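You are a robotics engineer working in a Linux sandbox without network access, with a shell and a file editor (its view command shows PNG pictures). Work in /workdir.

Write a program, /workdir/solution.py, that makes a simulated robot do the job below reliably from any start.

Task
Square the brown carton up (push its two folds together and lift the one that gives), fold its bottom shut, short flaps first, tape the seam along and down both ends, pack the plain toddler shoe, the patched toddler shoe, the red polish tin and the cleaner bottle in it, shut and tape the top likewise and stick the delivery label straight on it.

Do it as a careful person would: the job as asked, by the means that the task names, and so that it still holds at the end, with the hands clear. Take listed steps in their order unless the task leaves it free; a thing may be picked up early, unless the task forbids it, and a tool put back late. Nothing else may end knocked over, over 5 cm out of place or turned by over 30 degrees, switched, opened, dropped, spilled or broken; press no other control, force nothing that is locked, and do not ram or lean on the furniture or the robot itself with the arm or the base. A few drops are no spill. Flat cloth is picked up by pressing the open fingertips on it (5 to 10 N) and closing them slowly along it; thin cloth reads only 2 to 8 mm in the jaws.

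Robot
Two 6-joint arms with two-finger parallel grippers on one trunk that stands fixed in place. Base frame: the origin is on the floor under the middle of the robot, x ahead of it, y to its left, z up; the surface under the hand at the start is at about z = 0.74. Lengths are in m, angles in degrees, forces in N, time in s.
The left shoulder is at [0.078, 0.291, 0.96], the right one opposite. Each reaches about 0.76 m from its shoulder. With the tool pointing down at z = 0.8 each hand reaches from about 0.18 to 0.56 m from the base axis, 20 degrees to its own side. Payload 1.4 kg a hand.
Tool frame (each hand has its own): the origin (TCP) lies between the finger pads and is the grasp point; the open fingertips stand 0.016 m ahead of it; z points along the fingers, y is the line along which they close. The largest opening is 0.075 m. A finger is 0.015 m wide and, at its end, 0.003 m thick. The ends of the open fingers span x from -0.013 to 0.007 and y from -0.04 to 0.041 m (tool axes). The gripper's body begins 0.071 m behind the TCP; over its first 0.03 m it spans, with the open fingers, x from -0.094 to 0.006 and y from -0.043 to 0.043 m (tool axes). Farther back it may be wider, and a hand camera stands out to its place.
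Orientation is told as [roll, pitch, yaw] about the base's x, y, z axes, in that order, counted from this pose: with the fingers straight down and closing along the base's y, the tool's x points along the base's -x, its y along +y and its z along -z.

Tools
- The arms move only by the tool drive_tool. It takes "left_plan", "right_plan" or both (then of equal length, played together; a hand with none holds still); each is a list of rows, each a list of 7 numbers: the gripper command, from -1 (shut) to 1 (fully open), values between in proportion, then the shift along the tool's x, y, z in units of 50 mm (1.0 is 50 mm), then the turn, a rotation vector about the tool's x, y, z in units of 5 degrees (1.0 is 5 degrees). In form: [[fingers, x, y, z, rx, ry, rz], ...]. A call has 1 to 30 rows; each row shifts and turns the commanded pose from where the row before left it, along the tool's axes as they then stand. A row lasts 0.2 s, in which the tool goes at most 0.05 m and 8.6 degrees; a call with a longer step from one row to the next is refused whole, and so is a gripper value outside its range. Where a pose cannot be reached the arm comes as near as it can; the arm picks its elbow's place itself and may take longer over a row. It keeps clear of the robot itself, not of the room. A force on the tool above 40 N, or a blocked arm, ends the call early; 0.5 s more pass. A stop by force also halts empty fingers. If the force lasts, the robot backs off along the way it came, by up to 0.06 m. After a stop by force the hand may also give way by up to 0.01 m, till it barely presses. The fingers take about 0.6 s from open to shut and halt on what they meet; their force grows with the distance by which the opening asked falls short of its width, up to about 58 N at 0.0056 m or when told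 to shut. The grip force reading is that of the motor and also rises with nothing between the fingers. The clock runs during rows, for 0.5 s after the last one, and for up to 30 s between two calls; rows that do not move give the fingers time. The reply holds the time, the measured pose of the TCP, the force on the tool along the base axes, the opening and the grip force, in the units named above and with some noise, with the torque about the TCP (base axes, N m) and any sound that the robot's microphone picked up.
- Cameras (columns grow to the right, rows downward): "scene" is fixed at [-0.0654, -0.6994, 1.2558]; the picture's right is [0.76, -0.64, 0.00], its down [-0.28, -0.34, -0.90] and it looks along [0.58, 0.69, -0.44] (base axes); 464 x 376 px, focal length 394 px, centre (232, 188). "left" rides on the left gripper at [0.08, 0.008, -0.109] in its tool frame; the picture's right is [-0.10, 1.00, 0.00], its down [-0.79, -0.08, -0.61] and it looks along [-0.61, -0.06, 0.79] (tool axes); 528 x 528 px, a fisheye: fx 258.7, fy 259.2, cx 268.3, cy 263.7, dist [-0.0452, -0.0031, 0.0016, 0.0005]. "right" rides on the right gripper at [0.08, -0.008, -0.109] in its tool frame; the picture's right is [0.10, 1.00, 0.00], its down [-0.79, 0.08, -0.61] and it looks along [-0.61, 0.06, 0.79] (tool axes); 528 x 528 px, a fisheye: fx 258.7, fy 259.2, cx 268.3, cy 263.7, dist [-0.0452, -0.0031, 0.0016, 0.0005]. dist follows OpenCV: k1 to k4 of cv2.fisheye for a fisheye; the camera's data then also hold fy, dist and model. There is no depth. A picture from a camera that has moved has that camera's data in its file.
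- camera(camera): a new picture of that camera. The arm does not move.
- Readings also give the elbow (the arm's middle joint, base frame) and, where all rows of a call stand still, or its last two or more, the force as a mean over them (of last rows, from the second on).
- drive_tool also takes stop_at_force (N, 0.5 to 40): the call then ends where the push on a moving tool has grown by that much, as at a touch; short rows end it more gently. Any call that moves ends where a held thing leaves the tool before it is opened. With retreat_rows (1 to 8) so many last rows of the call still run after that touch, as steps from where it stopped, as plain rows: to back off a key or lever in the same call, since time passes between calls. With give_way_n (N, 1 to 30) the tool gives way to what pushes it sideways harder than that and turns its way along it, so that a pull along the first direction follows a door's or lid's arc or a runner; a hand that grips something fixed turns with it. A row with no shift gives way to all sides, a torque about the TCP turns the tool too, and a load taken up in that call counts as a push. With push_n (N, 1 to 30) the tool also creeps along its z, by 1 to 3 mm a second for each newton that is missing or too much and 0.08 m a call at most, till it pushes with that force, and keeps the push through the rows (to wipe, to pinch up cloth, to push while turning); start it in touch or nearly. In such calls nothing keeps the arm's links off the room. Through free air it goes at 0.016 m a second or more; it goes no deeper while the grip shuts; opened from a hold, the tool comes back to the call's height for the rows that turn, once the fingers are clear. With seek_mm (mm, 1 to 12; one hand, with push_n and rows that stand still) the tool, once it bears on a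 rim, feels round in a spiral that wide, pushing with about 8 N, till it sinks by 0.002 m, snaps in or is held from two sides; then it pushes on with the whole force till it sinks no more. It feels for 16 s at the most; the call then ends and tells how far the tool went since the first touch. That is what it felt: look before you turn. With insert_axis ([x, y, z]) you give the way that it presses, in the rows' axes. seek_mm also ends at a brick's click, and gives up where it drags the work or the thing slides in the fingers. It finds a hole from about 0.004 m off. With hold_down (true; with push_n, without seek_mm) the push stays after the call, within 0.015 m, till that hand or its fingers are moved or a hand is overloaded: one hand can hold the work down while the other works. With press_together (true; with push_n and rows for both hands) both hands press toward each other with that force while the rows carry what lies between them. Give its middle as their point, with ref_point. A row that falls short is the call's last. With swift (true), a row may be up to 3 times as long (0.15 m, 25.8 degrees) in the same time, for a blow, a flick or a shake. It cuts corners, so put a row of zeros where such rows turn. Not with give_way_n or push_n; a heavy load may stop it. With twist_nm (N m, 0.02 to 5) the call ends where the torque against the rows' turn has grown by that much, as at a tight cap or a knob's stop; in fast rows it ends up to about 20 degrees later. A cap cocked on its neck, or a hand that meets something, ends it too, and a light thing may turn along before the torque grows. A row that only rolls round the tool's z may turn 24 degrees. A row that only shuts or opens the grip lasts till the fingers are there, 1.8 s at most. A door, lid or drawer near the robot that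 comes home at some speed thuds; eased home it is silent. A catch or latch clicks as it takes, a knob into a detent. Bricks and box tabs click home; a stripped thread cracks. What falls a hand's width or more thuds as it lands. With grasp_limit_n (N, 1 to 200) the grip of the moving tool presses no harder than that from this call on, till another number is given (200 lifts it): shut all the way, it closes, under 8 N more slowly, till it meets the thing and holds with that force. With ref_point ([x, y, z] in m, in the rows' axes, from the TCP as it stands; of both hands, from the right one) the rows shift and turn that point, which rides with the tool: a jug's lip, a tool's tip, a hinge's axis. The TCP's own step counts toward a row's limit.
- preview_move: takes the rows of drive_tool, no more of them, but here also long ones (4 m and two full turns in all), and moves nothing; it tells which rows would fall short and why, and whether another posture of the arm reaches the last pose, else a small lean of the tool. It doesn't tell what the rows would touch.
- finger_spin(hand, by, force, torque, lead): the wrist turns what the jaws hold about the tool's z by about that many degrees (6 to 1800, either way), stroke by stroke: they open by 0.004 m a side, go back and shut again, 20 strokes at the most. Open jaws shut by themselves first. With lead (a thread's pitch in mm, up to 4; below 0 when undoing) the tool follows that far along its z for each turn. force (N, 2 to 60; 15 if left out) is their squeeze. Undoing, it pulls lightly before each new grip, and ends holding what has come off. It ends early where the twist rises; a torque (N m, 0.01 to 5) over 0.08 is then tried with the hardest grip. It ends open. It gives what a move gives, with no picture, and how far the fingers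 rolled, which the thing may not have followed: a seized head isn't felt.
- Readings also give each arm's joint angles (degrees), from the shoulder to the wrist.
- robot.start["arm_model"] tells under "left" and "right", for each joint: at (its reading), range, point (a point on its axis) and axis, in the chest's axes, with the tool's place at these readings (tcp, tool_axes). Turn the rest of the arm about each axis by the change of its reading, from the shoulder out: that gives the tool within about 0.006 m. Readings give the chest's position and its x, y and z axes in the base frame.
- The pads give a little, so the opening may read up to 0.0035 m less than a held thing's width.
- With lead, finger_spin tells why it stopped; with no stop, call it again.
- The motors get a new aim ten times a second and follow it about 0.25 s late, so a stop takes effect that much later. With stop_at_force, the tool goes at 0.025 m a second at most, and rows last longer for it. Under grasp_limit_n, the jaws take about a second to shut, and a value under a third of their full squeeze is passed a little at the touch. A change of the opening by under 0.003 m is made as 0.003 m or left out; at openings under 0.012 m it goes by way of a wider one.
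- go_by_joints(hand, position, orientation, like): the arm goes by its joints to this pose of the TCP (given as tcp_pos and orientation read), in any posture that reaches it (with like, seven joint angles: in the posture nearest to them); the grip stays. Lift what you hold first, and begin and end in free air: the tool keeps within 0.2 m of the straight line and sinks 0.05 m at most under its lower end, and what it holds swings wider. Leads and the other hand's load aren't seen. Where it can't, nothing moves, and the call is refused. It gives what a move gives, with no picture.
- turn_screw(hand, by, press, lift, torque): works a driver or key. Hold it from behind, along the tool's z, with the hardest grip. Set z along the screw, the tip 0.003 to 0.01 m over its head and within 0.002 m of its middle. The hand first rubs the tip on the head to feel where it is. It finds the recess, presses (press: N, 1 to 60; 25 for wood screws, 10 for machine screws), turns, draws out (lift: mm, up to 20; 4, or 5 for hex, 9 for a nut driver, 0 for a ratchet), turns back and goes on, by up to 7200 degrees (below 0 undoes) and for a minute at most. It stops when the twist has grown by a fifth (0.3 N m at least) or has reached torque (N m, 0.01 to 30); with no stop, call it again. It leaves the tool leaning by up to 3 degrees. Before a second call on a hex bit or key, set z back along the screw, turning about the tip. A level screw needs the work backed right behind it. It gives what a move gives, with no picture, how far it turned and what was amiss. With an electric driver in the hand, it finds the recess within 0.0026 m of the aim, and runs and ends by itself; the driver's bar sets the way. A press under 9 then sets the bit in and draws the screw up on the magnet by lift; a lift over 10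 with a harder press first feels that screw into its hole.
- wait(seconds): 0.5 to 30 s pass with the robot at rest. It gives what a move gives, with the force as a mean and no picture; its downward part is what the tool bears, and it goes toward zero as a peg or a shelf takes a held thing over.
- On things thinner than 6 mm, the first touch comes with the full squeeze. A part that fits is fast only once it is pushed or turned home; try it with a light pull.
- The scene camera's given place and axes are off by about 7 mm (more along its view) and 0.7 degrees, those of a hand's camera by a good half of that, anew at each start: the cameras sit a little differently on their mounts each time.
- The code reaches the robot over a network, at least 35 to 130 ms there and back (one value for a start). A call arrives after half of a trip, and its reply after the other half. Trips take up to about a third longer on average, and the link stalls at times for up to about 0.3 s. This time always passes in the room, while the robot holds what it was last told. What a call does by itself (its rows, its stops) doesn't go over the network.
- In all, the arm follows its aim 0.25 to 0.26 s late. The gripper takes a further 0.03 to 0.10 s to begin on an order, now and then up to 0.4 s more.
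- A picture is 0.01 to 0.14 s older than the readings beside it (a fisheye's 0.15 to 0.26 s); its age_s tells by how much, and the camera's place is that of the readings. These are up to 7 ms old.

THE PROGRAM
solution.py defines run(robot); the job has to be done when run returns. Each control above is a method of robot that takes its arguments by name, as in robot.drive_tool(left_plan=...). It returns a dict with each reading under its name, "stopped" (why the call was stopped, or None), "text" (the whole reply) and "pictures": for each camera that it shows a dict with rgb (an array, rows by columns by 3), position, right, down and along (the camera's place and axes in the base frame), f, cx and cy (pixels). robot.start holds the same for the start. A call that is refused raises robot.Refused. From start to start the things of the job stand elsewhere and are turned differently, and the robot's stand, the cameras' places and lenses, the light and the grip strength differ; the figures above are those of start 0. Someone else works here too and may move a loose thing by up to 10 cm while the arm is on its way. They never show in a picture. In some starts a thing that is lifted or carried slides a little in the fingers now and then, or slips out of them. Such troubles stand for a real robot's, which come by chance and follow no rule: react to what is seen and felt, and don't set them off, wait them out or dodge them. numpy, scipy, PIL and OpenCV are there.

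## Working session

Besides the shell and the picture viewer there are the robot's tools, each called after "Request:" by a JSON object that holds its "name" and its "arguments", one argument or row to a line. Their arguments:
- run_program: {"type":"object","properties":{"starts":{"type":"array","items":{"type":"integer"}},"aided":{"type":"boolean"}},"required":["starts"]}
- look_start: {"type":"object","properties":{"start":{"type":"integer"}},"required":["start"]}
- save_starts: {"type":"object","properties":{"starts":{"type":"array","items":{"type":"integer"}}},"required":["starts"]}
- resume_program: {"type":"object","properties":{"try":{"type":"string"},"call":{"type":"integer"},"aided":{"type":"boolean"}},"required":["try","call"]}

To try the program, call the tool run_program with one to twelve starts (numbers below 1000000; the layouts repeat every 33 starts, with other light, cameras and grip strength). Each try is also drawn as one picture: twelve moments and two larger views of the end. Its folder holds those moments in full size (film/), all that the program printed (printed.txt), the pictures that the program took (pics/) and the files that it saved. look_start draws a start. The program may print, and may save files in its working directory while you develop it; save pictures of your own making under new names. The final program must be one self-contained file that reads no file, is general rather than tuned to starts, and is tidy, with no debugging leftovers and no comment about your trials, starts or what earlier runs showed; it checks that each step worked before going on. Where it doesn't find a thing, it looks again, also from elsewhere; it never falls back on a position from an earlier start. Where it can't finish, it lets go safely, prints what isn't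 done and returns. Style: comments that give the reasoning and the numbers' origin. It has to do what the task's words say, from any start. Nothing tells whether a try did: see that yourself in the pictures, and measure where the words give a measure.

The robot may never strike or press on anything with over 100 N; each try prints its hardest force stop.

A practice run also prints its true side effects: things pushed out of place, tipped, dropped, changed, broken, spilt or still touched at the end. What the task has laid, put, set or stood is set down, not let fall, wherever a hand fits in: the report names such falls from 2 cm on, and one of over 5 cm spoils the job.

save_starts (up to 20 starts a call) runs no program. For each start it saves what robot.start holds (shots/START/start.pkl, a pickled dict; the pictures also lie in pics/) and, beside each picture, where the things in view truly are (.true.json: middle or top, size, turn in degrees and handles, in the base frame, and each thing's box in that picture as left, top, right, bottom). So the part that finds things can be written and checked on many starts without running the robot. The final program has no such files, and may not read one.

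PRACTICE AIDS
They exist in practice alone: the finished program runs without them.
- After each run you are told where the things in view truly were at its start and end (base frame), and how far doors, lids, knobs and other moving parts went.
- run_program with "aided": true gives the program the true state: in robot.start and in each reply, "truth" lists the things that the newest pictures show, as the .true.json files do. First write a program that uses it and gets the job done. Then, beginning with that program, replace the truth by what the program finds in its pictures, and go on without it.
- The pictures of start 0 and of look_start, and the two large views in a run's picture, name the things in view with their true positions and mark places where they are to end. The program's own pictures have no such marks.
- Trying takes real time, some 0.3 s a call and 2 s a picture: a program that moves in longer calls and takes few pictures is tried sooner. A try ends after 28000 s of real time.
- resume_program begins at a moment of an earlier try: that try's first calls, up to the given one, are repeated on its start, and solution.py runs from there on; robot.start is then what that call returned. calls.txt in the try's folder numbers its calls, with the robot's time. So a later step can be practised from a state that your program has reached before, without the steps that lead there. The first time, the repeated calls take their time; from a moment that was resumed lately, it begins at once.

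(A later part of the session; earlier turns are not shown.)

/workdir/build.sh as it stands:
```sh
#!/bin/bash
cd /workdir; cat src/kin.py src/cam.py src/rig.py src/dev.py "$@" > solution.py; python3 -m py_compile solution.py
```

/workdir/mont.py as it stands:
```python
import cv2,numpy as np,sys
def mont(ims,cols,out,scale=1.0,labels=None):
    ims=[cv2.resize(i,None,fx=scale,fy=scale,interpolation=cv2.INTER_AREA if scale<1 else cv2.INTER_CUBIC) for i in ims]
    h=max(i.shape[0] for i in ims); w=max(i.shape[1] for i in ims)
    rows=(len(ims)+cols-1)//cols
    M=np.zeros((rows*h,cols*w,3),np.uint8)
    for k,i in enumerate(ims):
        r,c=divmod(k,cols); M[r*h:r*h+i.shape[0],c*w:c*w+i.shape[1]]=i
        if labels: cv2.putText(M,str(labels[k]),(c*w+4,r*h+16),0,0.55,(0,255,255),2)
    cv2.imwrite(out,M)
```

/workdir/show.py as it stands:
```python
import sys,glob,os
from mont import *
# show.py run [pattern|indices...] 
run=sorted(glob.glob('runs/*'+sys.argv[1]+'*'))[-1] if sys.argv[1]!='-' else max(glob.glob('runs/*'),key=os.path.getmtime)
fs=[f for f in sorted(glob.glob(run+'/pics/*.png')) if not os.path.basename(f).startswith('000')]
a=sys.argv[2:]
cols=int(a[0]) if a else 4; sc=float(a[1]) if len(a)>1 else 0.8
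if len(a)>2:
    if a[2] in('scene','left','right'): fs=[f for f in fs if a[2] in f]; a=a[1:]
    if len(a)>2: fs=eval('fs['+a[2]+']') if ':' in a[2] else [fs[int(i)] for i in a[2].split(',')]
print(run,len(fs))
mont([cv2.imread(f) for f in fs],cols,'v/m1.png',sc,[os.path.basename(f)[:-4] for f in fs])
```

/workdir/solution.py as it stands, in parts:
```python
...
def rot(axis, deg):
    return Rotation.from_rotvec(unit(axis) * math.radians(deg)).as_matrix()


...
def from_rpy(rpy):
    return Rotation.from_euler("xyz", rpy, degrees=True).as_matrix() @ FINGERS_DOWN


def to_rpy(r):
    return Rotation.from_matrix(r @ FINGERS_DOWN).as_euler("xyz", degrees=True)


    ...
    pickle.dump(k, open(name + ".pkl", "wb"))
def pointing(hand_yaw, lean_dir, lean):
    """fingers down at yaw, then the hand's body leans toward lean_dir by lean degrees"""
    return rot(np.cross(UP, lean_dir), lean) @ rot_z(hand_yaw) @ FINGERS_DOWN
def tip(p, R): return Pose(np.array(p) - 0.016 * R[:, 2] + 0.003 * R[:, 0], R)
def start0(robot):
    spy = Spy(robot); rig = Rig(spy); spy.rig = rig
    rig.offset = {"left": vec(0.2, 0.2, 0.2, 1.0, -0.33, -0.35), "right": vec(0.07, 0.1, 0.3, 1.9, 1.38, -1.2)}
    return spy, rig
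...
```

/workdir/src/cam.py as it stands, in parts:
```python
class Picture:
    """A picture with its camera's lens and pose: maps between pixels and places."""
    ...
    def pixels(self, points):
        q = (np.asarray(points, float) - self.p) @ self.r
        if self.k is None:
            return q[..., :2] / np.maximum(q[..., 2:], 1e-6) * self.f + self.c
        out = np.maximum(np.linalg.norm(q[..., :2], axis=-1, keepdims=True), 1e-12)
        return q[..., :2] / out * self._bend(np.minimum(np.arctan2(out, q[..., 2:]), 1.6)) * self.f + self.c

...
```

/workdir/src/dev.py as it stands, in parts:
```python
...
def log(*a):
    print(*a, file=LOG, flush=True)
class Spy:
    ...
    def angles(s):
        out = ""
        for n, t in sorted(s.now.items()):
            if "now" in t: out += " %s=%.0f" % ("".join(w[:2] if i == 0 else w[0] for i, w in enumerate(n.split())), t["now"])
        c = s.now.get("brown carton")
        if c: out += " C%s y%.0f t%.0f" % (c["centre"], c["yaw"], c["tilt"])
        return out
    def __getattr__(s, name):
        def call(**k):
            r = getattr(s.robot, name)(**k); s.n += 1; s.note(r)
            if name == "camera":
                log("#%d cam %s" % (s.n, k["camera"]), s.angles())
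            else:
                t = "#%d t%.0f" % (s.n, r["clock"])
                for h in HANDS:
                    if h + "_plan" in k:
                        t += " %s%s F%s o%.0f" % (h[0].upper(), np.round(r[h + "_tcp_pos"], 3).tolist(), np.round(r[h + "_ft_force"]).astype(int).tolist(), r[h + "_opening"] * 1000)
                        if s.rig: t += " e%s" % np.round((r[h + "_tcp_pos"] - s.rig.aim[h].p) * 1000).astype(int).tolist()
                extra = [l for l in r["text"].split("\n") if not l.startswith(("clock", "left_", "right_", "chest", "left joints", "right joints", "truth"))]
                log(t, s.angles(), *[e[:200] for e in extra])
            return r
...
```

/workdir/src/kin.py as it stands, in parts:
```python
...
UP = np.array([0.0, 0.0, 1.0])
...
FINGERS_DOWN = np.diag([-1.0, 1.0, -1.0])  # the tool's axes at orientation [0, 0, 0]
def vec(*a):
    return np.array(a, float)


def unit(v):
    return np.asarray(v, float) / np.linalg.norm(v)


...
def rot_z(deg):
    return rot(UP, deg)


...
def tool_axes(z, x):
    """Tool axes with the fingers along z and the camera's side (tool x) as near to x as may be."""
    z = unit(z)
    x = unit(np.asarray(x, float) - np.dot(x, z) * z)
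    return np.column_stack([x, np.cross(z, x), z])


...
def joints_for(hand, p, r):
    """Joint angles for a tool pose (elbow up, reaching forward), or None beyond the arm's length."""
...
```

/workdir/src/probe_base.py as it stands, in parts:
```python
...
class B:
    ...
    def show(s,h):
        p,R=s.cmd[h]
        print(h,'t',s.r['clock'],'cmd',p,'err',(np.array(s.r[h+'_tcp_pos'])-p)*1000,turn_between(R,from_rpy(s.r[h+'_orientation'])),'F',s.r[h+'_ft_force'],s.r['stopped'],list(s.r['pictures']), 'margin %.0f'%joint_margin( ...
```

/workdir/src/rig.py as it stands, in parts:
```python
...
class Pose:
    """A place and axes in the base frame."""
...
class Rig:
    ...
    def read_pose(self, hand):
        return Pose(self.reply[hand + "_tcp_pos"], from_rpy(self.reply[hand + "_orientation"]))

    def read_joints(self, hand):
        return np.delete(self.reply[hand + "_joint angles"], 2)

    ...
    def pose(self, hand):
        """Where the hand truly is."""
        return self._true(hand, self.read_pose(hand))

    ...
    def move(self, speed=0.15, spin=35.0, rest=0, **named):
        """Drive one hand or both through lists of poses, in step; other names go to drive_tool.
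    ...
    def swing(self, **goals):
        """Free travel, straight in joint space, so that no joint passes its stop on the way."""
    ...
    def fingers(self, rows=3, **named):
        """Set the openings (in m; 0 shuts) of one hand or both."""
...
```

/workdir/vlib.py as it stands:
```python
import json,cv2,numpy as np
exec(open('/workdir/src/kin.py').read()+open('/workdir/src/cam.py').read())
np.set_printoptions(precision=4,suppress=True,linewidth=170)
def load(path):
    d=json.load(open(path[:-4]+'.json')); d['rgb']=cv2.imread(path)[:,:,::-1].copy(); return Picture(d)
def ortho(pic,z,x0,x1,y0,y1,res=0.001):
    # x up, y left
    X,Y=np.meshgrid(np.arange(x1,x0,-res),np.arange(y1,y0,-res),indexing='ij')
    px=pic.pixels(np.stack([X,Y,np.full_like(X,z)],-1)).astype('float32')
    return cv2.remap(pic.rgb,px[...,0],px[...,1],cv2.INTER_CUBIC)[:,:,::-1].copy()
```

View /workdir/v/m1.png

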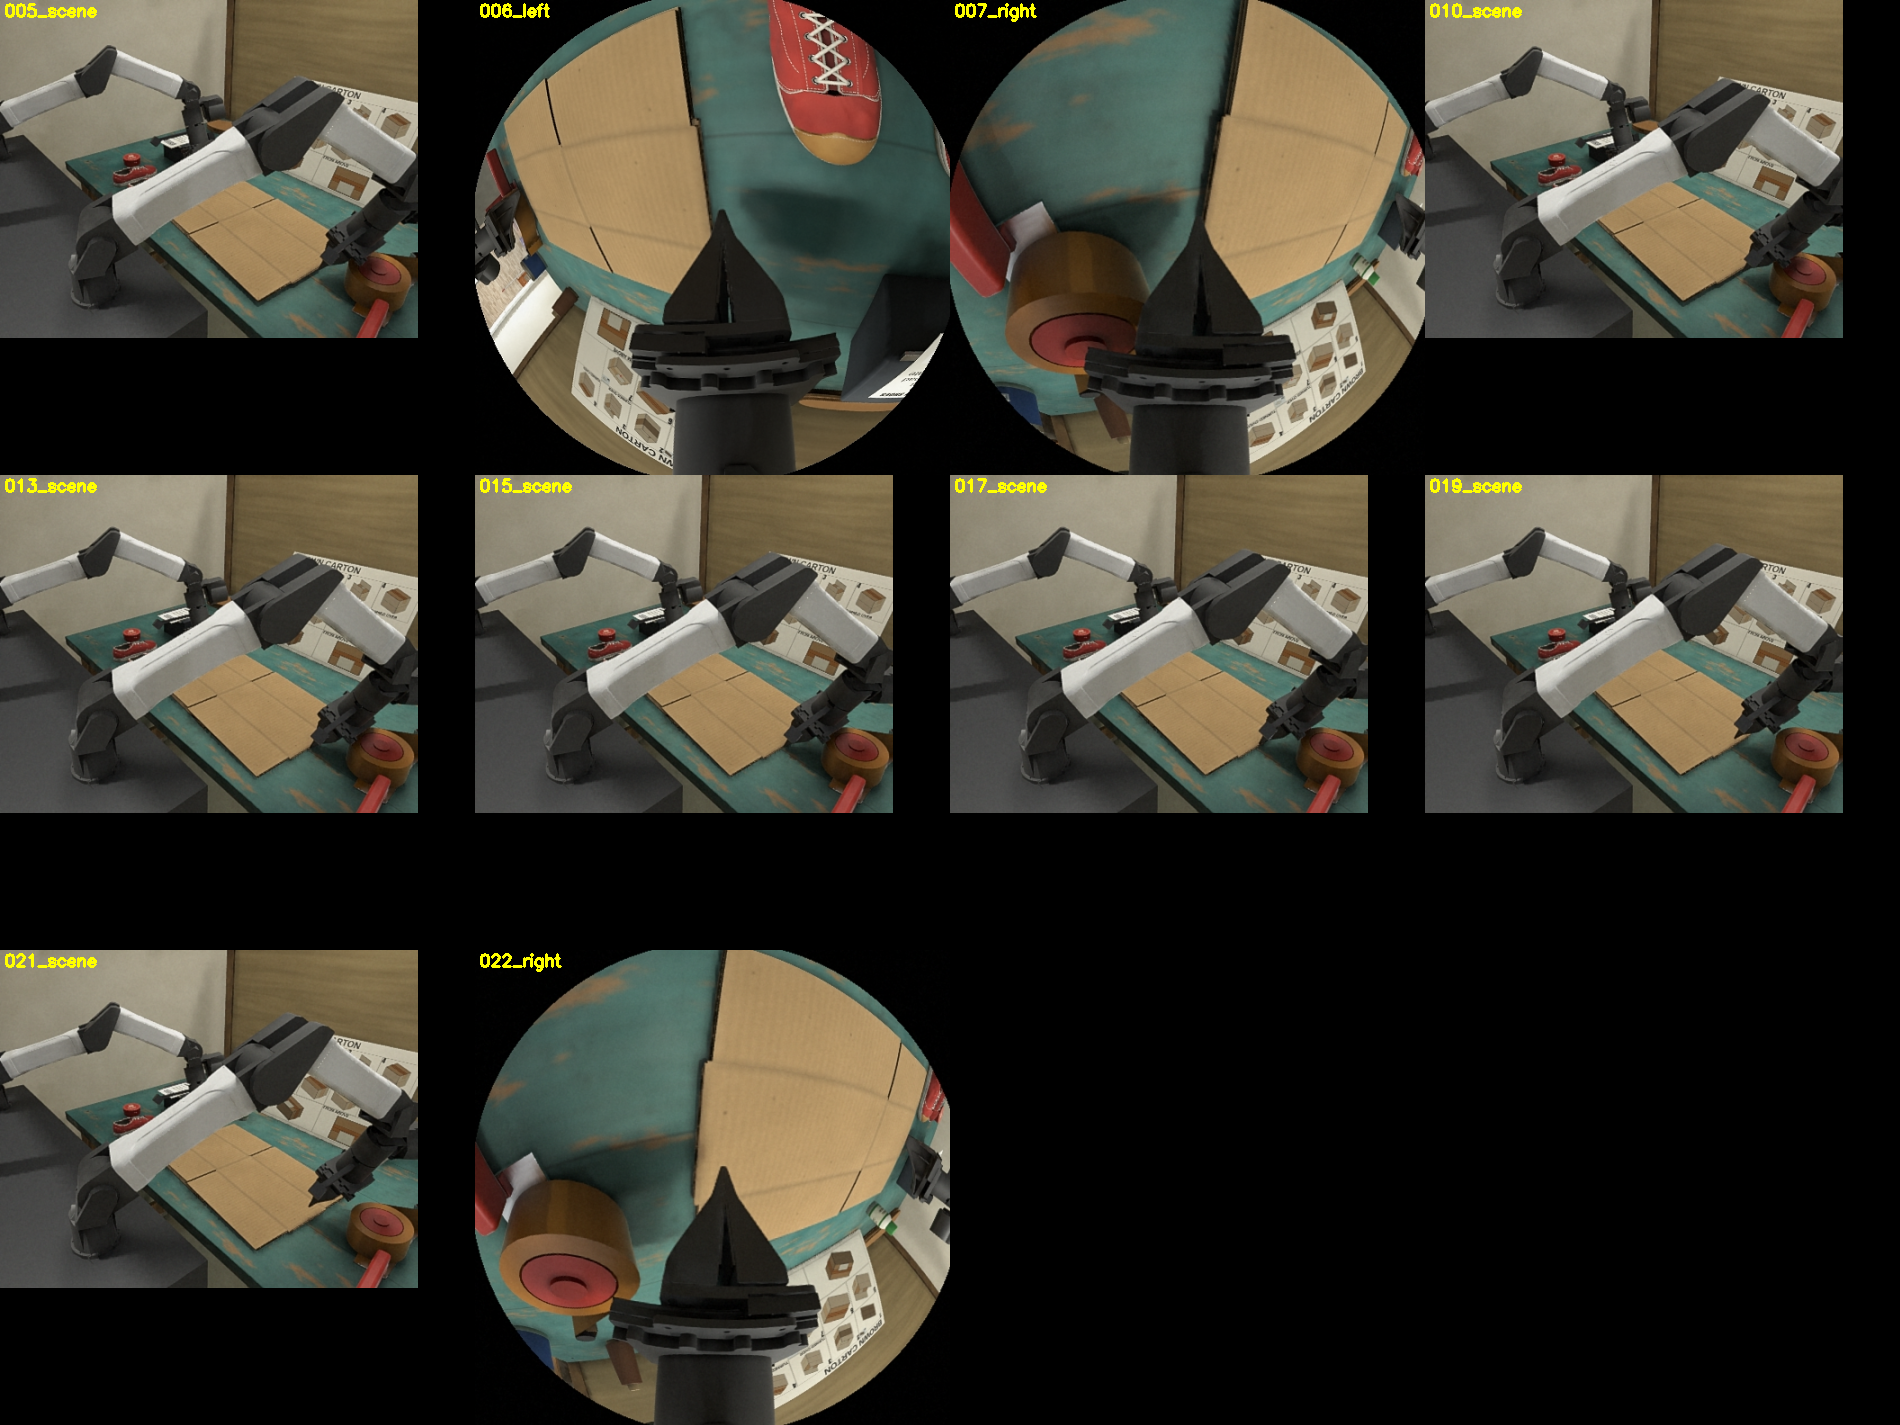

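```bash
cd /workdir; python3 - <<'E'
s=open('src/exp.py').read()
open('src/expbase.py','w').write(s[:s.index('def run')])
s=open('src/dev.py').read()
s=s.replace('log(t, s.angles(), *[e[:200] for e in extra])','log(t, *[e[:110] for e in extra])')
open('src/dev.py','w').write(s)
E
cat > src/exp.py <<'E'
def run(robot):
    spy, rig = start0(robot); out=[]
    rig.swing(left=Pose([0.3,0.35,0.98],FINGERS_DOWN), right=Pose([0.33,-0.2,0.97],FINGERS_DOWN))
    # left camera looks along -y at the right hand
    R=tool_axes([0,-1,0.0],[0,0,-1])
    R=tool_axes([0.35,-1,0.0],[0,0,-1])
    rig.swing(left=Pose([0.37,0.04,1.09],R))
    for o in (0.075,0):
        rig.fingers(right=o)
        for yaw in ((-70,-25,20,65,110) if o else (110,65,20,-25,-70)):
            Rr=rot_z(yaw)@FINGERS_DOWN
            rig.move(right=Pose(vec(0.40,-0.13,0.97)+0.044*Rr[:,0],Rr))
            r=spy.camera(camera='left'); out.append((o,rig.read_joints('left'),rig.read_joints('right'),rig.pose('left').p,rig.pose('left').r,rig.read_pose('left').p,rig.read_pose('left').r,rig.pose('right').p,rig.pose('right').r,r['pictures']['left']))
    pickle.dump(out,open('shape.pkl','wb'))
E
./build.sh src/expbase.py src/exp.py; python3 - <<'E'
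import sys;sys.path.insert(0,'src')
from kin import *
print(joints_for('left',vec(0.37,0.04,1.09),tool_axes([0.35,-1,0.0],[0,0,-1])))
for yaw in (-70,110):
    Rr=rot_z(yaw)@FINGERS_DOWN; print(joints_for('right',vec(0.40,-0.13,0.97)+0.044*Rr[:,0],Rr))
E
```

```text
[ 21.99697301 -12.42892034 135.59657422 -33.16765388  41.28701923
  -0.        ]
[26.56505118 24.16391533 77.45387007 78.3822146  90.         96.56505118]
[ 26.56505118  24.16391533  77.45387007  78.3822146   90.
 -83.43494882]
```

Request:
{"name": "run_program", "arguments": {
  "starts": [0]
}}

```text
start 0: the program ran to its end; ended at 28 s after 24 calls; force stops 0; side effects: none; picture: runs/008_start0/film.png
truly, at the start (base frame, m): plain toddler shoe middle [0.385, 0.166, 0.761], turned -88.0 degrees; brown carton inside top [0.426, -0.129, 0.828], turned -95.0 degrees; patched toddler shoe middle [0.385, 0.074, 0.761], turned -91.0 degrees; red polish tin middle [0.431, 0.267, 0.752], turned 167.0 degrees; cleaner bottle middle [0.687, 0.007, 0.784], turned 69.0 degrees; delivery label middle [0.565, 0.185, 0.815], turned -90.0 degrees; brown carton left bottom flap middle [0.384, -0.089, 0.749], turned to 0.0 degrees (shut 90.0, open 0.0); brown carton front bottom flap middle [0.377, -0.124, 0.742], turned to 0.0 degrees (shut 90.0, open 0.0); brown carton left wall middle [0.479, -0.098, 0.749], turned to 2.0 degrees (shut 90.0, open 0.0); brown carton back bottom flap middle [0.361, -0.293, 0.752], turned to 0.0 degrees (shut 90.0, open 0.0); brown carton right bottom flap middle [0.362, -0.328, 0.745], turned to -0.0 degrees (shut 90.0, open 0.0); label feeder middle [0.591, 0.185, 0.777], turned -90.0 degrees; brown carton back wall middle [0.459, -0.302,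 0.752], turned to 178.0 degrees (shut 90.0, open 0.0); brown carton left top flap middle [0.573, -0.107, 0.749], turned to 0.0 degrees (shut 90.0, open 0.0); brown carton right wall middle [0.456, -0.337, 0.745], turned to 2.0 degrees (shut 90.0, open 0.0); brown carton front top flap middle [0.574, -0.142, 0.742], turned to 0.0 degrees (shut 90.0, open 0.0)
truly, at the end (base frame, m): plain toddler shoe middle [0.385, 0.166, 0.761], turned -88.0 degrees; brown carton inside top [0.426, -0.129, 0.828], turned -95.0 degrees; patched toddler shoe middle [0.385, 0.074, 0.761], turned -91.0 degrees; red polish tin middle [0.431, 0.267, 0.752], turned 167.0 degrees; cleaner bottle middle [0.687, 0.007, 0.784], turned 69.0 degrees; delivery label middle [0.565, 0.185, 0.815], turned -90.0 degrees; brown carton left bottom flap middle [0.384, -0.089, 0.749], turned to 0.0 degrees (shut 90.0, open 0.0); brown carton front bottom flap middle [0.377, -0.124, 0.742], turned to 0.0 degrees (shut 90.0, open 0.0); brown carton left wall middle [0.479, -0.098, 0.749], turned to 2.0 degrees (shut 90.0, open 0.0); brown carton left top flap middle [0.573, -0.107, 0.749], turned to 0.0 degrees (shut 90.0, open 0.0); brown carton front top flap middle [0.574, -0.142, 0.742], turned to 0.0 degrees (shut 90.0, open 0.0); brown carton back bottom flap middle [0.361, -0.293, 0.752], turned to 0.0 degrees (shut 90.0, open 0.0); brown carton back wall middle [0.459, -0.302, 0.752], turned to 178.0 degrees (shut 90.0, open 0.0); brown carton right bottom flap middle [0.362, -0.328, 0.745], turned to -0.0 degrees (shut 90.0, open 0.0); brown carton right wall middle [0.456, -0.337, 0.745], turned to 2.0 degrees (shut 90.0, open 0.0); brown carton back top flap middle [0.558, -0.312, 0.752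], turned to 0.0 degrees (shut 90.0, open 0.0)
truly, parts that move: brown carton left bottom flap turns from 90 (shut) to 0 (open) degrees: 0 at the start, 0 to 0 on the way, 0 at the end; brown carton front bottom flap turns from 90 (shut) to 0 (open) degrees: 0 at the start, 0 to 0 on the way, 0 at the end; brown carton left wall turns from 90 (shut) to 0 (open) degrees: 2 at the start, 2 to 2 on the way, 2 at the end; brown carton back bottom flap turns from 90 (shut) to 0 (open) degrees: 0 at the start, 0 to 0 on the way, 0 at the end; brown carton right bottom flap turns from 90 (shut) to 0 (open) degrees: -0 at the start, -0 to -0 on the way, -0 at the end; brown carton back wall turns from 90 (shut) to 0 (open) degrees: 178 at the start, 178 to 178 on the way, 178 at the end; brown carton left top flap turns from 90 (shut) to 0 (open) degrees: 0 at the start, 0 to 0 on the way, 0 at the end; brown carton right wall turns from 90 (shut) to 0 (open) degrees: 2 at the start, 2 to 2 on the way, 2 at the end
```

```bash
cd /workdir; cat > shape.py <<'E'
from vlib import *
from mont import *
import pickle,glob,os
run=max(glob.glob('runs/*'),key=os.path.getmtime)
ims=[]
for o,ql,qr,pl,Rl,plr,Rlr,pr,Rr,d in pickle.load(open(run+'/shape.pkl','rb')):
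    p=Picture(d); cp=Rlr.T@(p.p-plr)+vec(0.0003,-0.002,-0.001); cr=Rlr.T@p.r
    p.p=pl+Rl@cp; p.r=Rl@Rotation.from_rotvec(np.radians([0.13,0.27,0.6])).as_matrix()@cr
    view=unit(pr-p.p); lv=Rr.T@view
    side=vec(1,0,0) if abs(lv[1])>abs(lv[0]) else vec(0,1,0)
    if max(abs(lv[0]),abs(lv[1]))/math.hypot(lv[0],lv[1])<0.9: continue
    U,Z=np.meshgrid(np.arange(-0.13,0.13,0.0005),np.arange(-0.22,0.04,0.0005))
    P=pr+(U[...,None]*side+Z[...,None]*UP+ (vec(-0.02,0,0) if side[1] else 0))@Rr.T
    px=p.pixels(P).astype('float32'); im=cv2.remap(p.rgb,px[...,0],px[...,1],cv2.INTER_CUBIC)[:,:,::-1]
    im=((im/255.)**0.55*255).astype('uint8').copy()
    for k in range(0,520,40):
        im[k,::4]=(0,255,255); im[::4,k+20 if k+20<520 else 0]=(0,255,255)
    im[440,:]=(0,0,255); im[:,260]=(0,0,255)
    cv2.putText(im,'xy'[int(side[1])]+' o=%s'%o,(5,510),0,0.6,(255,0,0),2); ims.append(im)
mont(ims,3,'v/m1.png',1.1)
E
python3 shape.py
```

```text
(no output)
```

View /workdir/v/m1.png

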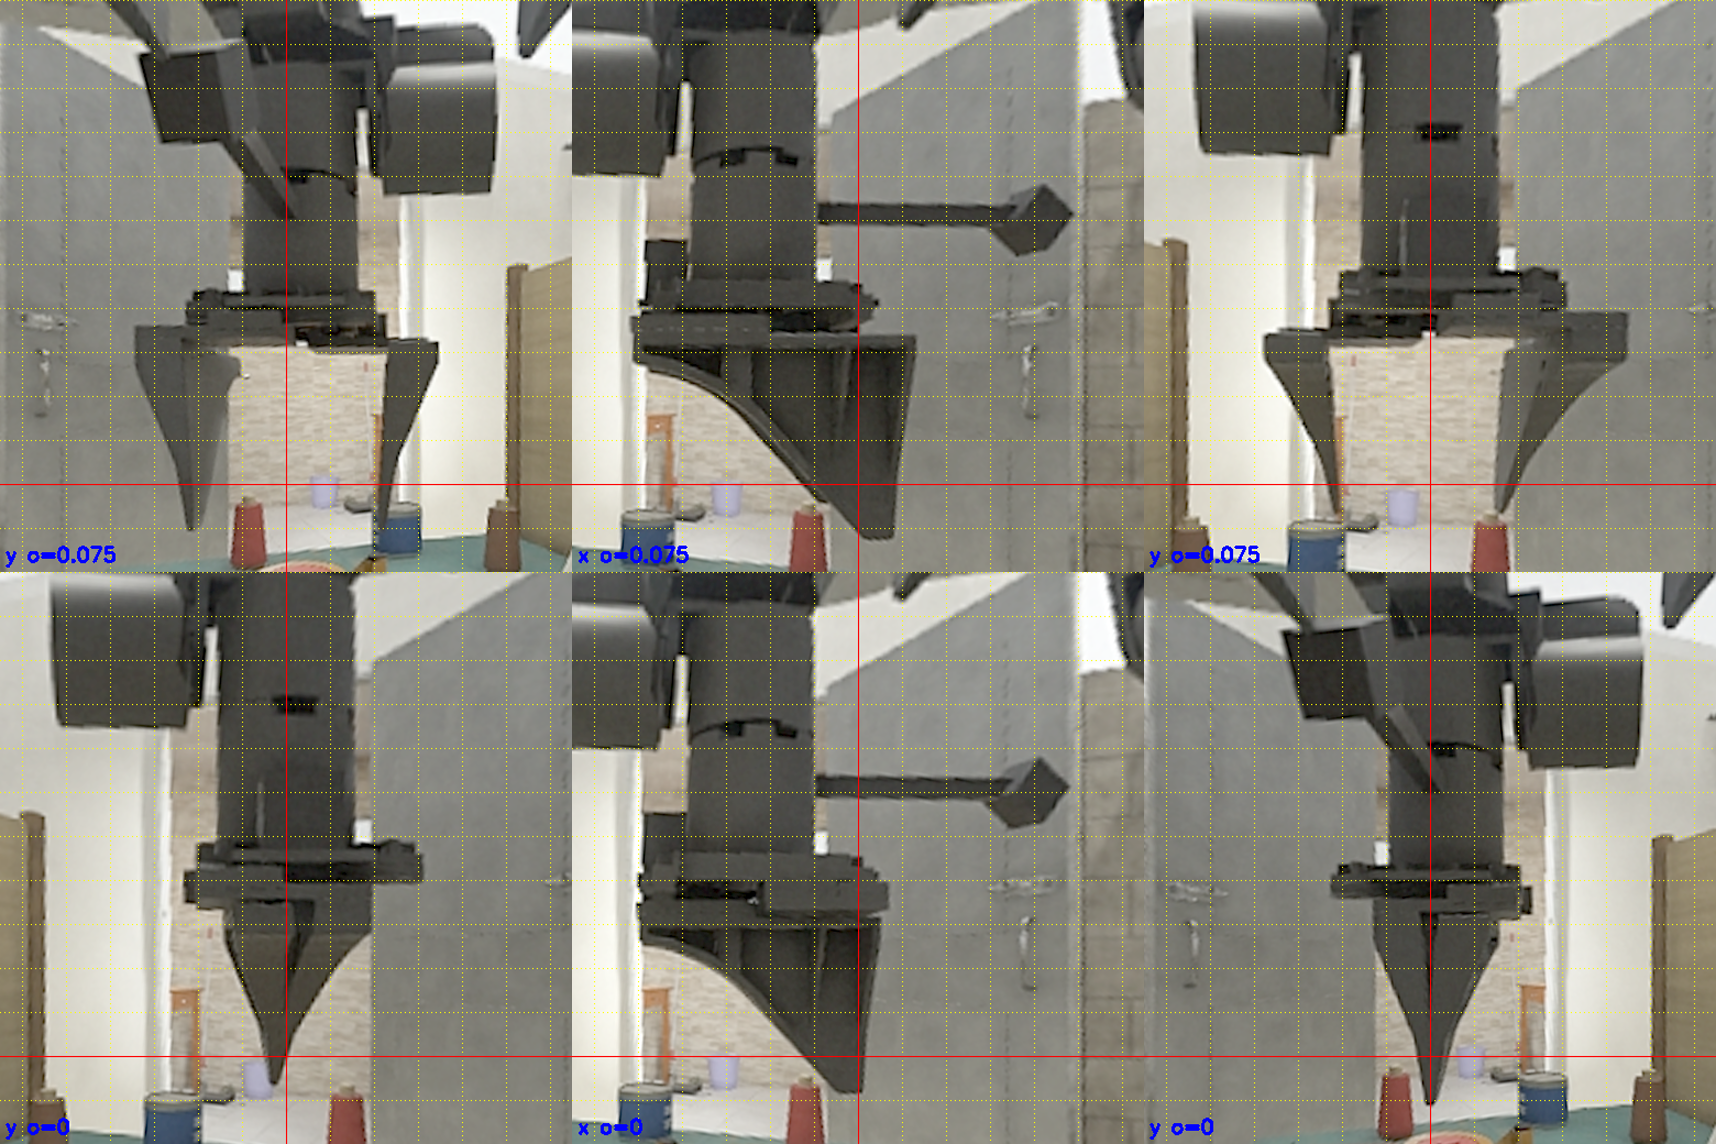

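```bash
cd /workdir
sed -i 's/+ 0.003 \* R\[:, 0\]/+ 0.004 * R[:, 0]/' src/expbase.py
cat > src/exp.py <<'E'
def run(robot):
    spy, rig = start0(robot)
    yaw = -95.0; e = vec(math.cos(math.radians(yaw)), math.sin(math.radians(yaw)), 0)  # left fold -> right fold
    mid = vec(0.475, -0.133, 0.74); A = mid - 0.12 * e; B = mid + 0.12 * e; C = B + 0.17 * e
    RL = pointing(-5, -e, 5); RR = pointing(-5, e, 17)
    rig.fingers(left=0, right=0)
    rig.swing(left=tip(A - 0.02 * e + 0.12 * UP, RL), right=tip(C + 0.02 * e + 0.12 * UP, RR))
    rig.move(left=tip(A - 0.018 * e + 0.01 * UP, RL), right=tip(C + 0.018 * e + 0.01 * UP, RR))
    rig.move(speed=0.03, left=tip(A - 0.012 * e + 0.001 * UP, RL), right=tip(C + 0.012 * e + 0.001 * UP, RR))
    spy.camera(camera="scene"); spy.camera(camera="left"); spy.camera(camera="right")
    for d in (0.004, 0.0, -0.004):
        rig.move(speed=0.03, left=tip(A - d * e + 0.001 * UP, RL), right=tip(C + d * e + 0.001 * UP, RR))
        log(spy.angles())
    spy.camera(camera="scene")
    for a in (4, 7, 10, 15, 20, 30, 45, 60, 75, 90):
        d = e * math.cos(math.radians(a)) + UP * math.sin(math.radians(a)); n = UP * math.cos(math.radians(a)) - e * math.sin(math.radians(a))
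        r = 0.166 if a < 25 else 0.163
        rig.move(speed=0.04, right=tip(B + r * d - 0.004 * n, pointing(-5, e, min(17 + a, 40))), left=tip(A + 0.004 * e + 0.001 * UP, pointing(-5, -e, 5 + a / 3)))
        log(a, spy.angles())
        if a in (10, 30, 60, 90): spy.camera(camera="scene")
    spy.camera(camera="right"); spy.camera(camera="left")
E
./build.sh src/expbase.py src/exp.py
```

```text
(no output)
```

Request:
{"name": "run_program", "arguments": {
  "starts": [0],
  "aided": true
}}

```text
start 0: the program crashed; ended at 2 s after 1 calls; force stops 0; side effects: none; picture: runs/009_start0/film.png
truly, at the start (base frame, m): plain toddler shoe middle [0.385, 0.166, 0.761], turned -88.0 degrees; brown carton inside top [0.426, -0.129, 0.828], turned -95.0 degrees; patched toddler shoe middle [0.385, 0.074, 0.761], turned -91.0 degrees; red polish tin middle [0.431, 0.267, 0.752], turned 167.0 degrees; cleaner bottle middle [0.687, 0.007, 0.784], turned 69.0 degrees; delivery label middle [0.565, 0.185, 0.815], turned -90.0 degrees; brown carton left bottom flap middle [0.384, -0.089, 0.749], turned to 0.0 degrees (shut 90.0, open 0.0); brown carton front bottom flap middle [0.377, -0.124, 0.742], turned to 0.0 degrees (shut 90.0, open 0.0); brown carton left wall middle [0.479, -0.098, 0.749], turned to 2.0 degrees (shut 90.0, open 0.0); brown carton back bottom flap middle [0.361, -0.293, 0.752], turned to 0.0 degrees (shut 90.0, open 0.0); brown carton right bottom flap middle [0.362, -0.328, 0.745], turned to -0.0 degrees (shut 90.0, open 0.0); label feeder middle [0.591, 0.185, 0.777], turned -90.0 degrees; brown carton back wall middle [0.459, -0.302, 0.752], turned to 178.0 degrees (shut 90.0, open 0.0); brown carton left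 top flap middle [0.573, -0.107, 0.749], turned to 0.0 degrees (shut 90.0, open 0.0); brown carton right wall middle [0.456, -0.337, 0.745], turned to 2.0 degrees (shut 90.0, open 0.0); brown carton front top flap middle [0.574, -0.142, 0.742], turned to 0.0 degrees (shut 90.0, open 0.0)
truly, at the end (base frame, m): plain toddler shoe middle [0.385, 0.166, 0.761], turned -88.0 degrees; brown carton inside top [0.426, -0.129, 0.828], turned -95.0 degrees; patched toddler shoe middle [0.385, 0.074, 0.761], turned -91.0 degrees; red polish tin middle [0.431, 0.267, 0.752], turned 167.0 degrees; cleaner bottle middle [0.687, 0.007, 0.784], turned 69.0 degrees; delivery label middle [0.565, 0.185, 0.815], turned -90.0 degrees; brown carton left bottom flap middle [0.384, -0.089, 0.749], turned to 0.0 degrees (shut 90.0, open 0.0); brown carton front bottom flap middle [0.377, -0.124, 0.742], turned to 0.0 degrees (shut 90.0, open 0.0); brown carton left wall middle [0.479, -0.098, 0.749], turned to 2.0 degrees (shut 90.0, open 0.0); brown carton back bottom flap middle [0.361, -0.293, 0.752], turned to 0.0 degrees (shut 90.0, open 0.0); brown carton right bottom flap middle [0.362, -0.328, 0.745], turned to -0.0 degrees (shut 90.0, open 0.0); label feeder middle [0.591, 0.185, 0.777], turned -90.0 degrees; brown carton back wall middle [0.459, -0.302, 0.752], turned to 178.0 degrees (shut 90.0, open 0.0); brown carton left top flap middle [0.573, -0.107, 0.749], turned to 0.0 degrees (shut 90.0, open 0.0); brown carton right wall middle [0.456, -0.337, 0.745], turned to 2.0 degrees (shut 90.0, open 0.0); brown carton front top flap middle [0.574, -0.142, 0.742], turned to 0.0 degrees (shut 90.0, open 0.0)
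truly, parts that move: brown carton left bottom flap turns from 90 (shut) to 0 (open) degrees: 0 at the start, 0 to 0 on the way, 0 at the end; brown carton front bottom flap turns from 90 (shut) to 0 (open) degrees: 0 at the start, 0 to 0 on the way, 0 at the end; brown carton left wall turns from 90 (shut) to 0 (open) degrees: 2 at the start, 2 to 2 on the way, 2 at the end; brown carton back bottom flap turns from 90 (shut) to 0 (open) degrees: 0 at the start, 0 to 0 on the way, 0 at the end; brown carton right bottom flap turns from 90 (shut) to 0 (open) degrees: -0 at the start, -0 to -0 on the way, -0 at the end; brown carton back wall turns from 90 (shut) to 0 (open) degrees: 178 at the start, 178 to 178 on the way, 178 at the end; brown carton left top flap turns from 90 (shut) to 0 (open) degrees: 0 at the start, 0 to 0 on the way, 0 at the end; brown carton right wall turns from 90 (shut) to 0 (open) degrees: 2 at the start, 2 to 2 on the way, 2 at the end
Traceback (most recent call last):
  File "solution.py", line 353, in run
    rig.swing(left=tip(A - 0.02 * e + 0.12 * UP, RL), right=tip(C + 0.02 * e + 0.12 * UP, RR))
    ~~~~~~~~~^^^^^^^^^^^^^^^^^^^^^^^^^^^^^^^^^^^^^^^^^^^^^^^^^^^^^^^^^^^^^^^^^^^^^^^^^^^^^^^^^
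  File "solution.py", line 288, in swing
    raise Trouble(f"the {h} hand cannot reach {np.round(goal.p, 3)}")
<run_path>.Trouble: the left hand cannot reach [0.483 0.008 0.876]
```

```bash
cd /workdir; cat $(ls -dt runs/* | head -1)/log.txt; python3 show.py - 4 0.8 3:
```

```text
#1 t2 L[0.295, 0.16, 1.003] F[-1, 0, 0] o0 e[0, 0, 0] R[0.26, -0.085, 1.004] F[-1, 0, -1] o0 e[0, 0, 0]
runs/009_start0 0Traceback (most recent call last):
  File "/workdir/show.py", line 12, in <module>
    mont([cv2.imread(f) for f in fs],cols,'v/m1.png',sc,[os.path.basename(f)[:-4] for f in fs])
    ~~~~^^^^^^^^^^^^^^^^^^^^^^^^^^^^^^^^^^^^^^^^^^^^^^^^^^^^^^^^^^^^^^^^^^^^^^^^^^^^^^^^^^^^^^^
  File "/workdir/mont.py", line 4, in mont
    h=max(i.shape[0] for i in ims); w=max(i.shape[1] for i in ims)
ValueError: max() iterable argument is empty
```

View /workdir/v/m1.png

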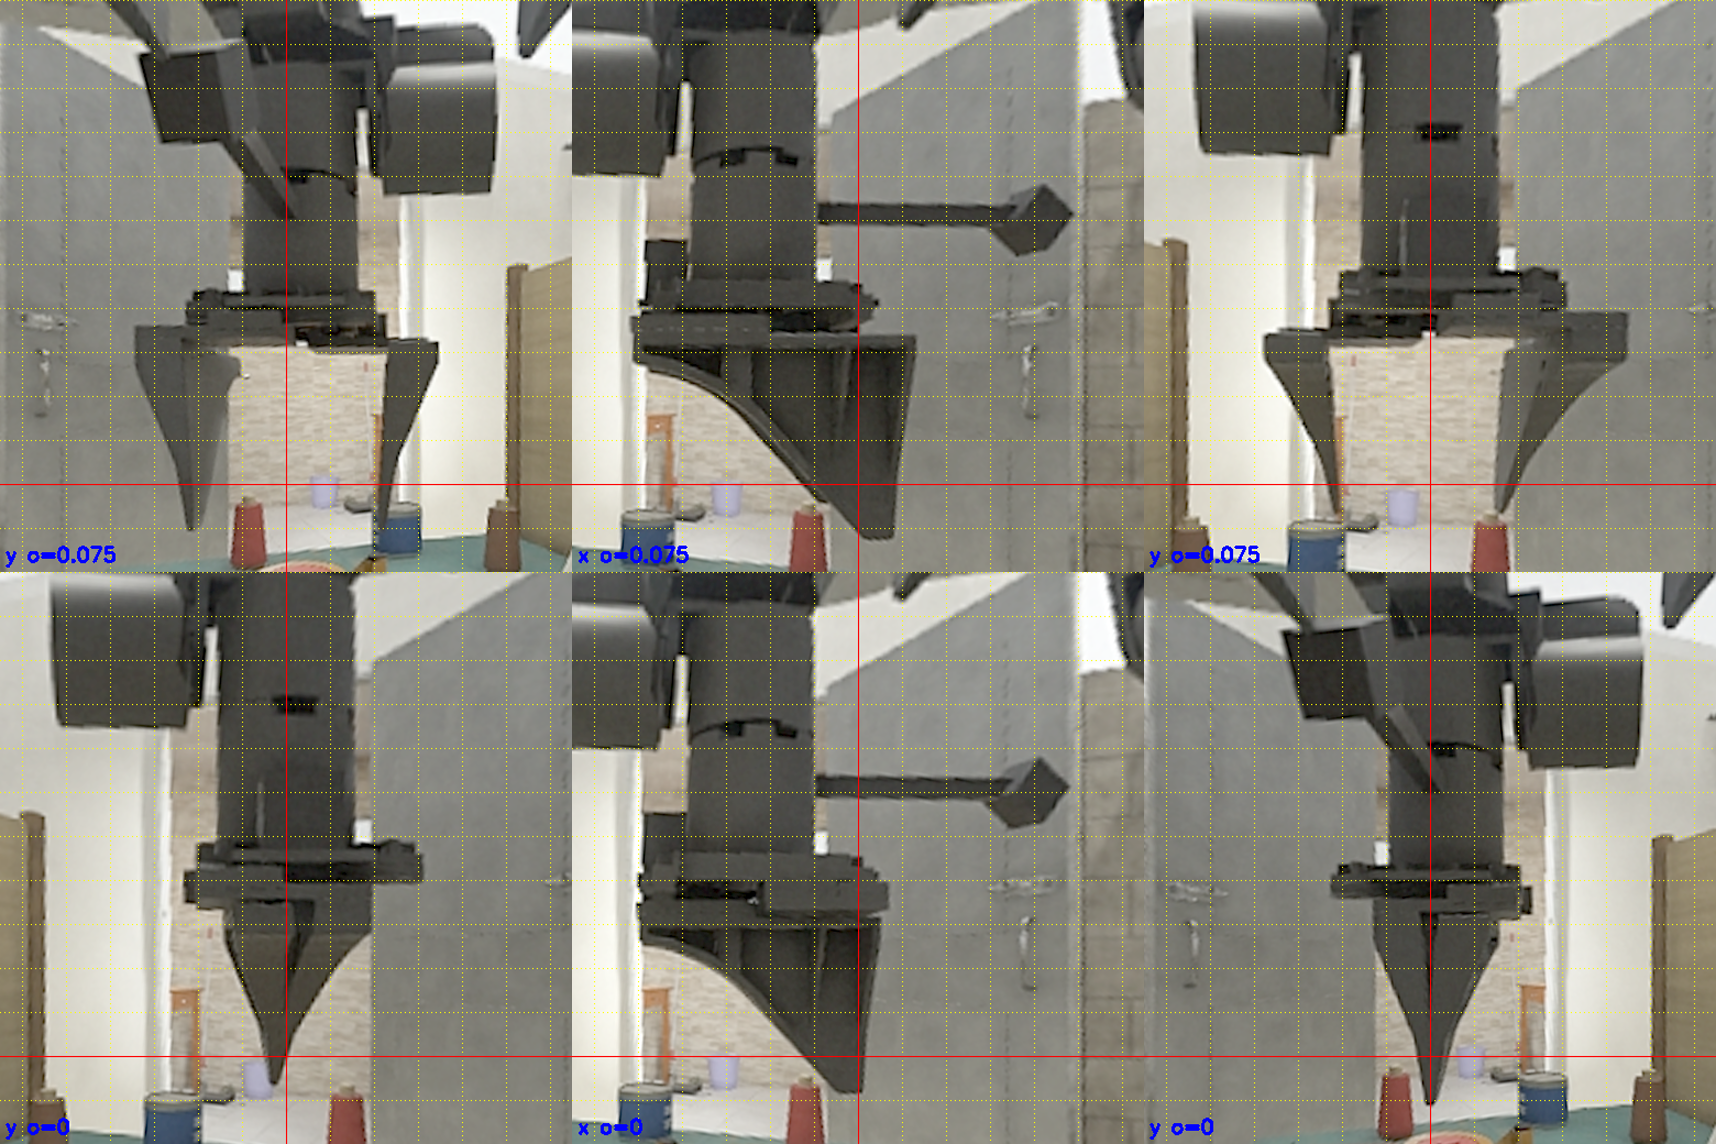

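```bash
cd /workdir; cat > dry.py <<'E'
# dry-run against an ideal kinematic robot (checks reach and row limits only)
import pickle,sys,os,numpy as np,copy
src=open('/workdir/solution.py').read()
start=pickle.load(open('/workdir/shots/0/start.pkl','rb'))
if len(sys.argv)>1: start.update(pickle.load(open(sys.argv[1],'rb'))['reply'])
os.makedirs('/tmp/dry',exist_ok=True); os.chdir('/tmp/dry')
ns={}; exec(compile(src,'/workdir/solution.py','exec'),ns); K=type('K',(),{k:staticmethod(v) if callable(v) and not isinstance(v,type) else v for k,v in ns.items() if not k.startswith('__')})
class Fake:
    class Refused(Exception): pass
    def __init__(s): s.start=start; s.r=dict(start); s.r['text']=''; s.P={h:K.Pose(start[h+'_tcp_pos'],K.from_rpy(start[h+'_orientation'])) for h in K.HANDS}; s.n=0
    def camera(s,**k): return s.r
    def wait(s,**k): return s.r
    def drive_tool(s,**k):
        s.r=dict(s.r); s.n+=1
        for h in K.HANDS:
            for row in k.get(h+'_plan',[]):
                row=np.array(row); assert np.linalg.norm(row[1:4])<=1 and np.linalg.norm(row[4:])<=8.6/5,row
                s.P[h]=s.P[h]@K.Pose(row[1:4]*0.05,K.Rotation.from_rotvec(np.radians(row[4:]*5)).as_matrix()); s.r[h+'_opening']=(row[0]+1)*0.0375
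            s.r[h+'_tcp_pos']=s.P[h].p; s.r[h+'_orientation']=K.to_rpy(s.P[h].r); s.r[h+'_joint angles']=np.insert(K.joints_for(h,s.P[h].p,s.P[h].r),2,0)
        return s.r
f=Fake(); ns['run'](f); print('dry ok',f.n)
E
python3 - <<'E'
s=open('/workdir/src/expbase.py').read()
s=s.replace("def pointing(hand_yaw, lean_dir, lean):","def pointing(hand_yaw, lean_dir, lean, ahead=0):").replace("@ rot_z(hand_yaw) @ FINGERS_DOWN","@ rot_z(hand_yaw) @ rot([0, 1, 0], -ahead) @ FINGERS_DOWN")
open('/workdir/src/expbase.py','w').write(s)
s=open('/workdir/src/exp.py').read()
s=s.replace("-e, 5)","-e, 5, 20)").replace("5 + a / 3)","5 + a / 3, 20)").replace("e, 17)","e, 17, 10)").replace("a, 40))","a, 40), 10)")
open('/workdir/src/exp.py','w').write(s)
E
./build.sh src/expbase.py src/exp.py; python3 dry.py 2>&1 | tail -3
```

```text
dry ok 17
```

Request:
{"name": "run_program", "arguments": {
  "starts": [0],
  "aided": true
}}

```text
start 0: the program ran to its end; ended at 23 s after 27 calls; force stops 0; side effects: none; picture: runs/010_start0/film.png
truly, at the start (base frame, m): plain toddler shoe middle [0.385, 0.166, 0.761], turned -88.0 degrees; brown carton inside top [0.426, -0.129, 0.828], turned -95.0 degrees; patched toddler shoe middle [0.385, 0.074, 0.761], turned -91.0 degrees; red polish tin middle [0.431, 0.267, 0.752], turned 167.0 degrees; cleaner bottle middle [0.687, 0.007, 0.784], turned 69.0 degrees; delivery label middle [0.565, 0.185, 0.815], turned -90.0 degrees; brown carton left bottom flap middle [0.384, -0.089, 0.749], turned to 0.0 degrees (shut 90.0, open 0.0); brown carton front bottom flap middle [0.377, -0.124, 0.742], turned to 0.0 degrees (shut 90.0, open 0.0); brown carton left wall middle [0.479, -0.098, 0.749], turned to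 2.0 degrees (shut 90.0, open 0.0); brown carton back bottom flap middle [0.361, -0.293, 0.752], turned to 0.0 degrees (shut 90.0, open 0.0); brown carton right bottom flap middle [0.362, -0.328, 0.745], turned to -0.0 degrees (shut 90.0, open 0.0); label feeder middle [0.591, 0.185, 0.777], turned -90.0 degrees; brown carton back wall middle [0.459, -0.302, 0.752], turned to 178.0 degrees (shut 90.0, open 0.0); brown carton left top flap middle [0.573, -0.107, 0.749], turned to 0.0 degrees (shut 90.0, open 0.0); brown carton right wall middle [0.456, -0.337, 0.745], turned to 2.0 degrees (shut 90.0, open 0.0); brown carton front top flap middle [0.574, -0.142, 0.742], turned to 0.0 degrees (shut 90.0, open 0.0)
truly, at the end (base frame, m): brown carton middle [0.476, -0.122, 0.742], turned -95.0 degrees; plain toddler shoe middle [0.385, 0.166, 0.761], turned -88.0 degrees; brown carton inside top [0.427, -0.117, 0.828], turned -95.0 degrees; patched toddler shoe middle [0.385, 0.074, 0.761], turned -91.0 degrees; red polish tin middle [0.431, 0.267, 0.752], turned 167.0 degrees; cleaner bottle middle [0.687, 0.007, 0.784], turned 69.0 degrees; delivery label middle [0.565, 0.185, 0.815], turned -90.0 degrees; brown carton left wall middle [0.48, -0.087, 0.749], turned to 2.0 degrees (shut 90.0, open 0.0); brown carton left bottom flap middle [0.385, -0.078, 0.749], turned to 0.0 degrees (shut 90.0, open 0.0); brown carton left top flap middle [0.574, -0.096, 0.749], turned to 0.0 degrees (shut 90.0, open 0.0); brown carton front bottom flap middle [0.378, -0.113, 0.742], turned to 0.0 degrees (shut 90.0, open 0.0); brown carton back wall middle [0.461, -0.291, 0.752], turned to 178.0 degrees (shut 90.0, open 0.0); brown carton front top flap middle [0.575, -0.131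, 0.742], turned to 0.0 degrees (shut 90.0, open 0.0); brown carton right wall middle [0.457, -0.326, 0.745], turned to 2.0 degrees (shut 90.0, open 0.0); brown carton back top flap middle [0.559, -0.3, 0.752], turned to 0.0 degrees (shut 90.0, open 0.0); brown carton back bottom flap middle [0.362, -0.282, 0.752], turned to 0.0 degrees (shut 90.0, open 0.0)
truly, parts that move: brown carton left bottom flap turns from 90 (shut) to 0 (open) degrees: 0 at the start, 0 to 0 on the way, 0 at the end; brown carton front bottom flap turns from 90 (shut) to 0 (open) degrees: 0 at the start, 0 to 0 on the way, 0 at the end; brown carton left wall turns from 90 (shut) to 0 (open) degrees: 2 at the start, 2 to 2 on the way, 2 at the end; brown carton back bottom flap turns from 90 (shut) to 0 (open) degrees: 0 at the start, 0 to 0 on the way, 0 at the end; brown carton right bottom flap turns from 90 (shut) to 0 (open) degrees: -0 at the start, -0 to -0 on the way, -0 at the end; brown carton back wall turns from 90 (shut) to 0 (open) degrees: 178 at the start, 178 to 178 on the way, 178 at the end; brown carton left top flap turns from 90 (shut) to 0 (open) degrees: 0 at the start, 0 to 0 on the way, 0 at the end; brown carton right wall turns from 90 (shut) to 0 (open) degrees: 2 at the start, 2 to 2 on the way, 2 at the end
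```

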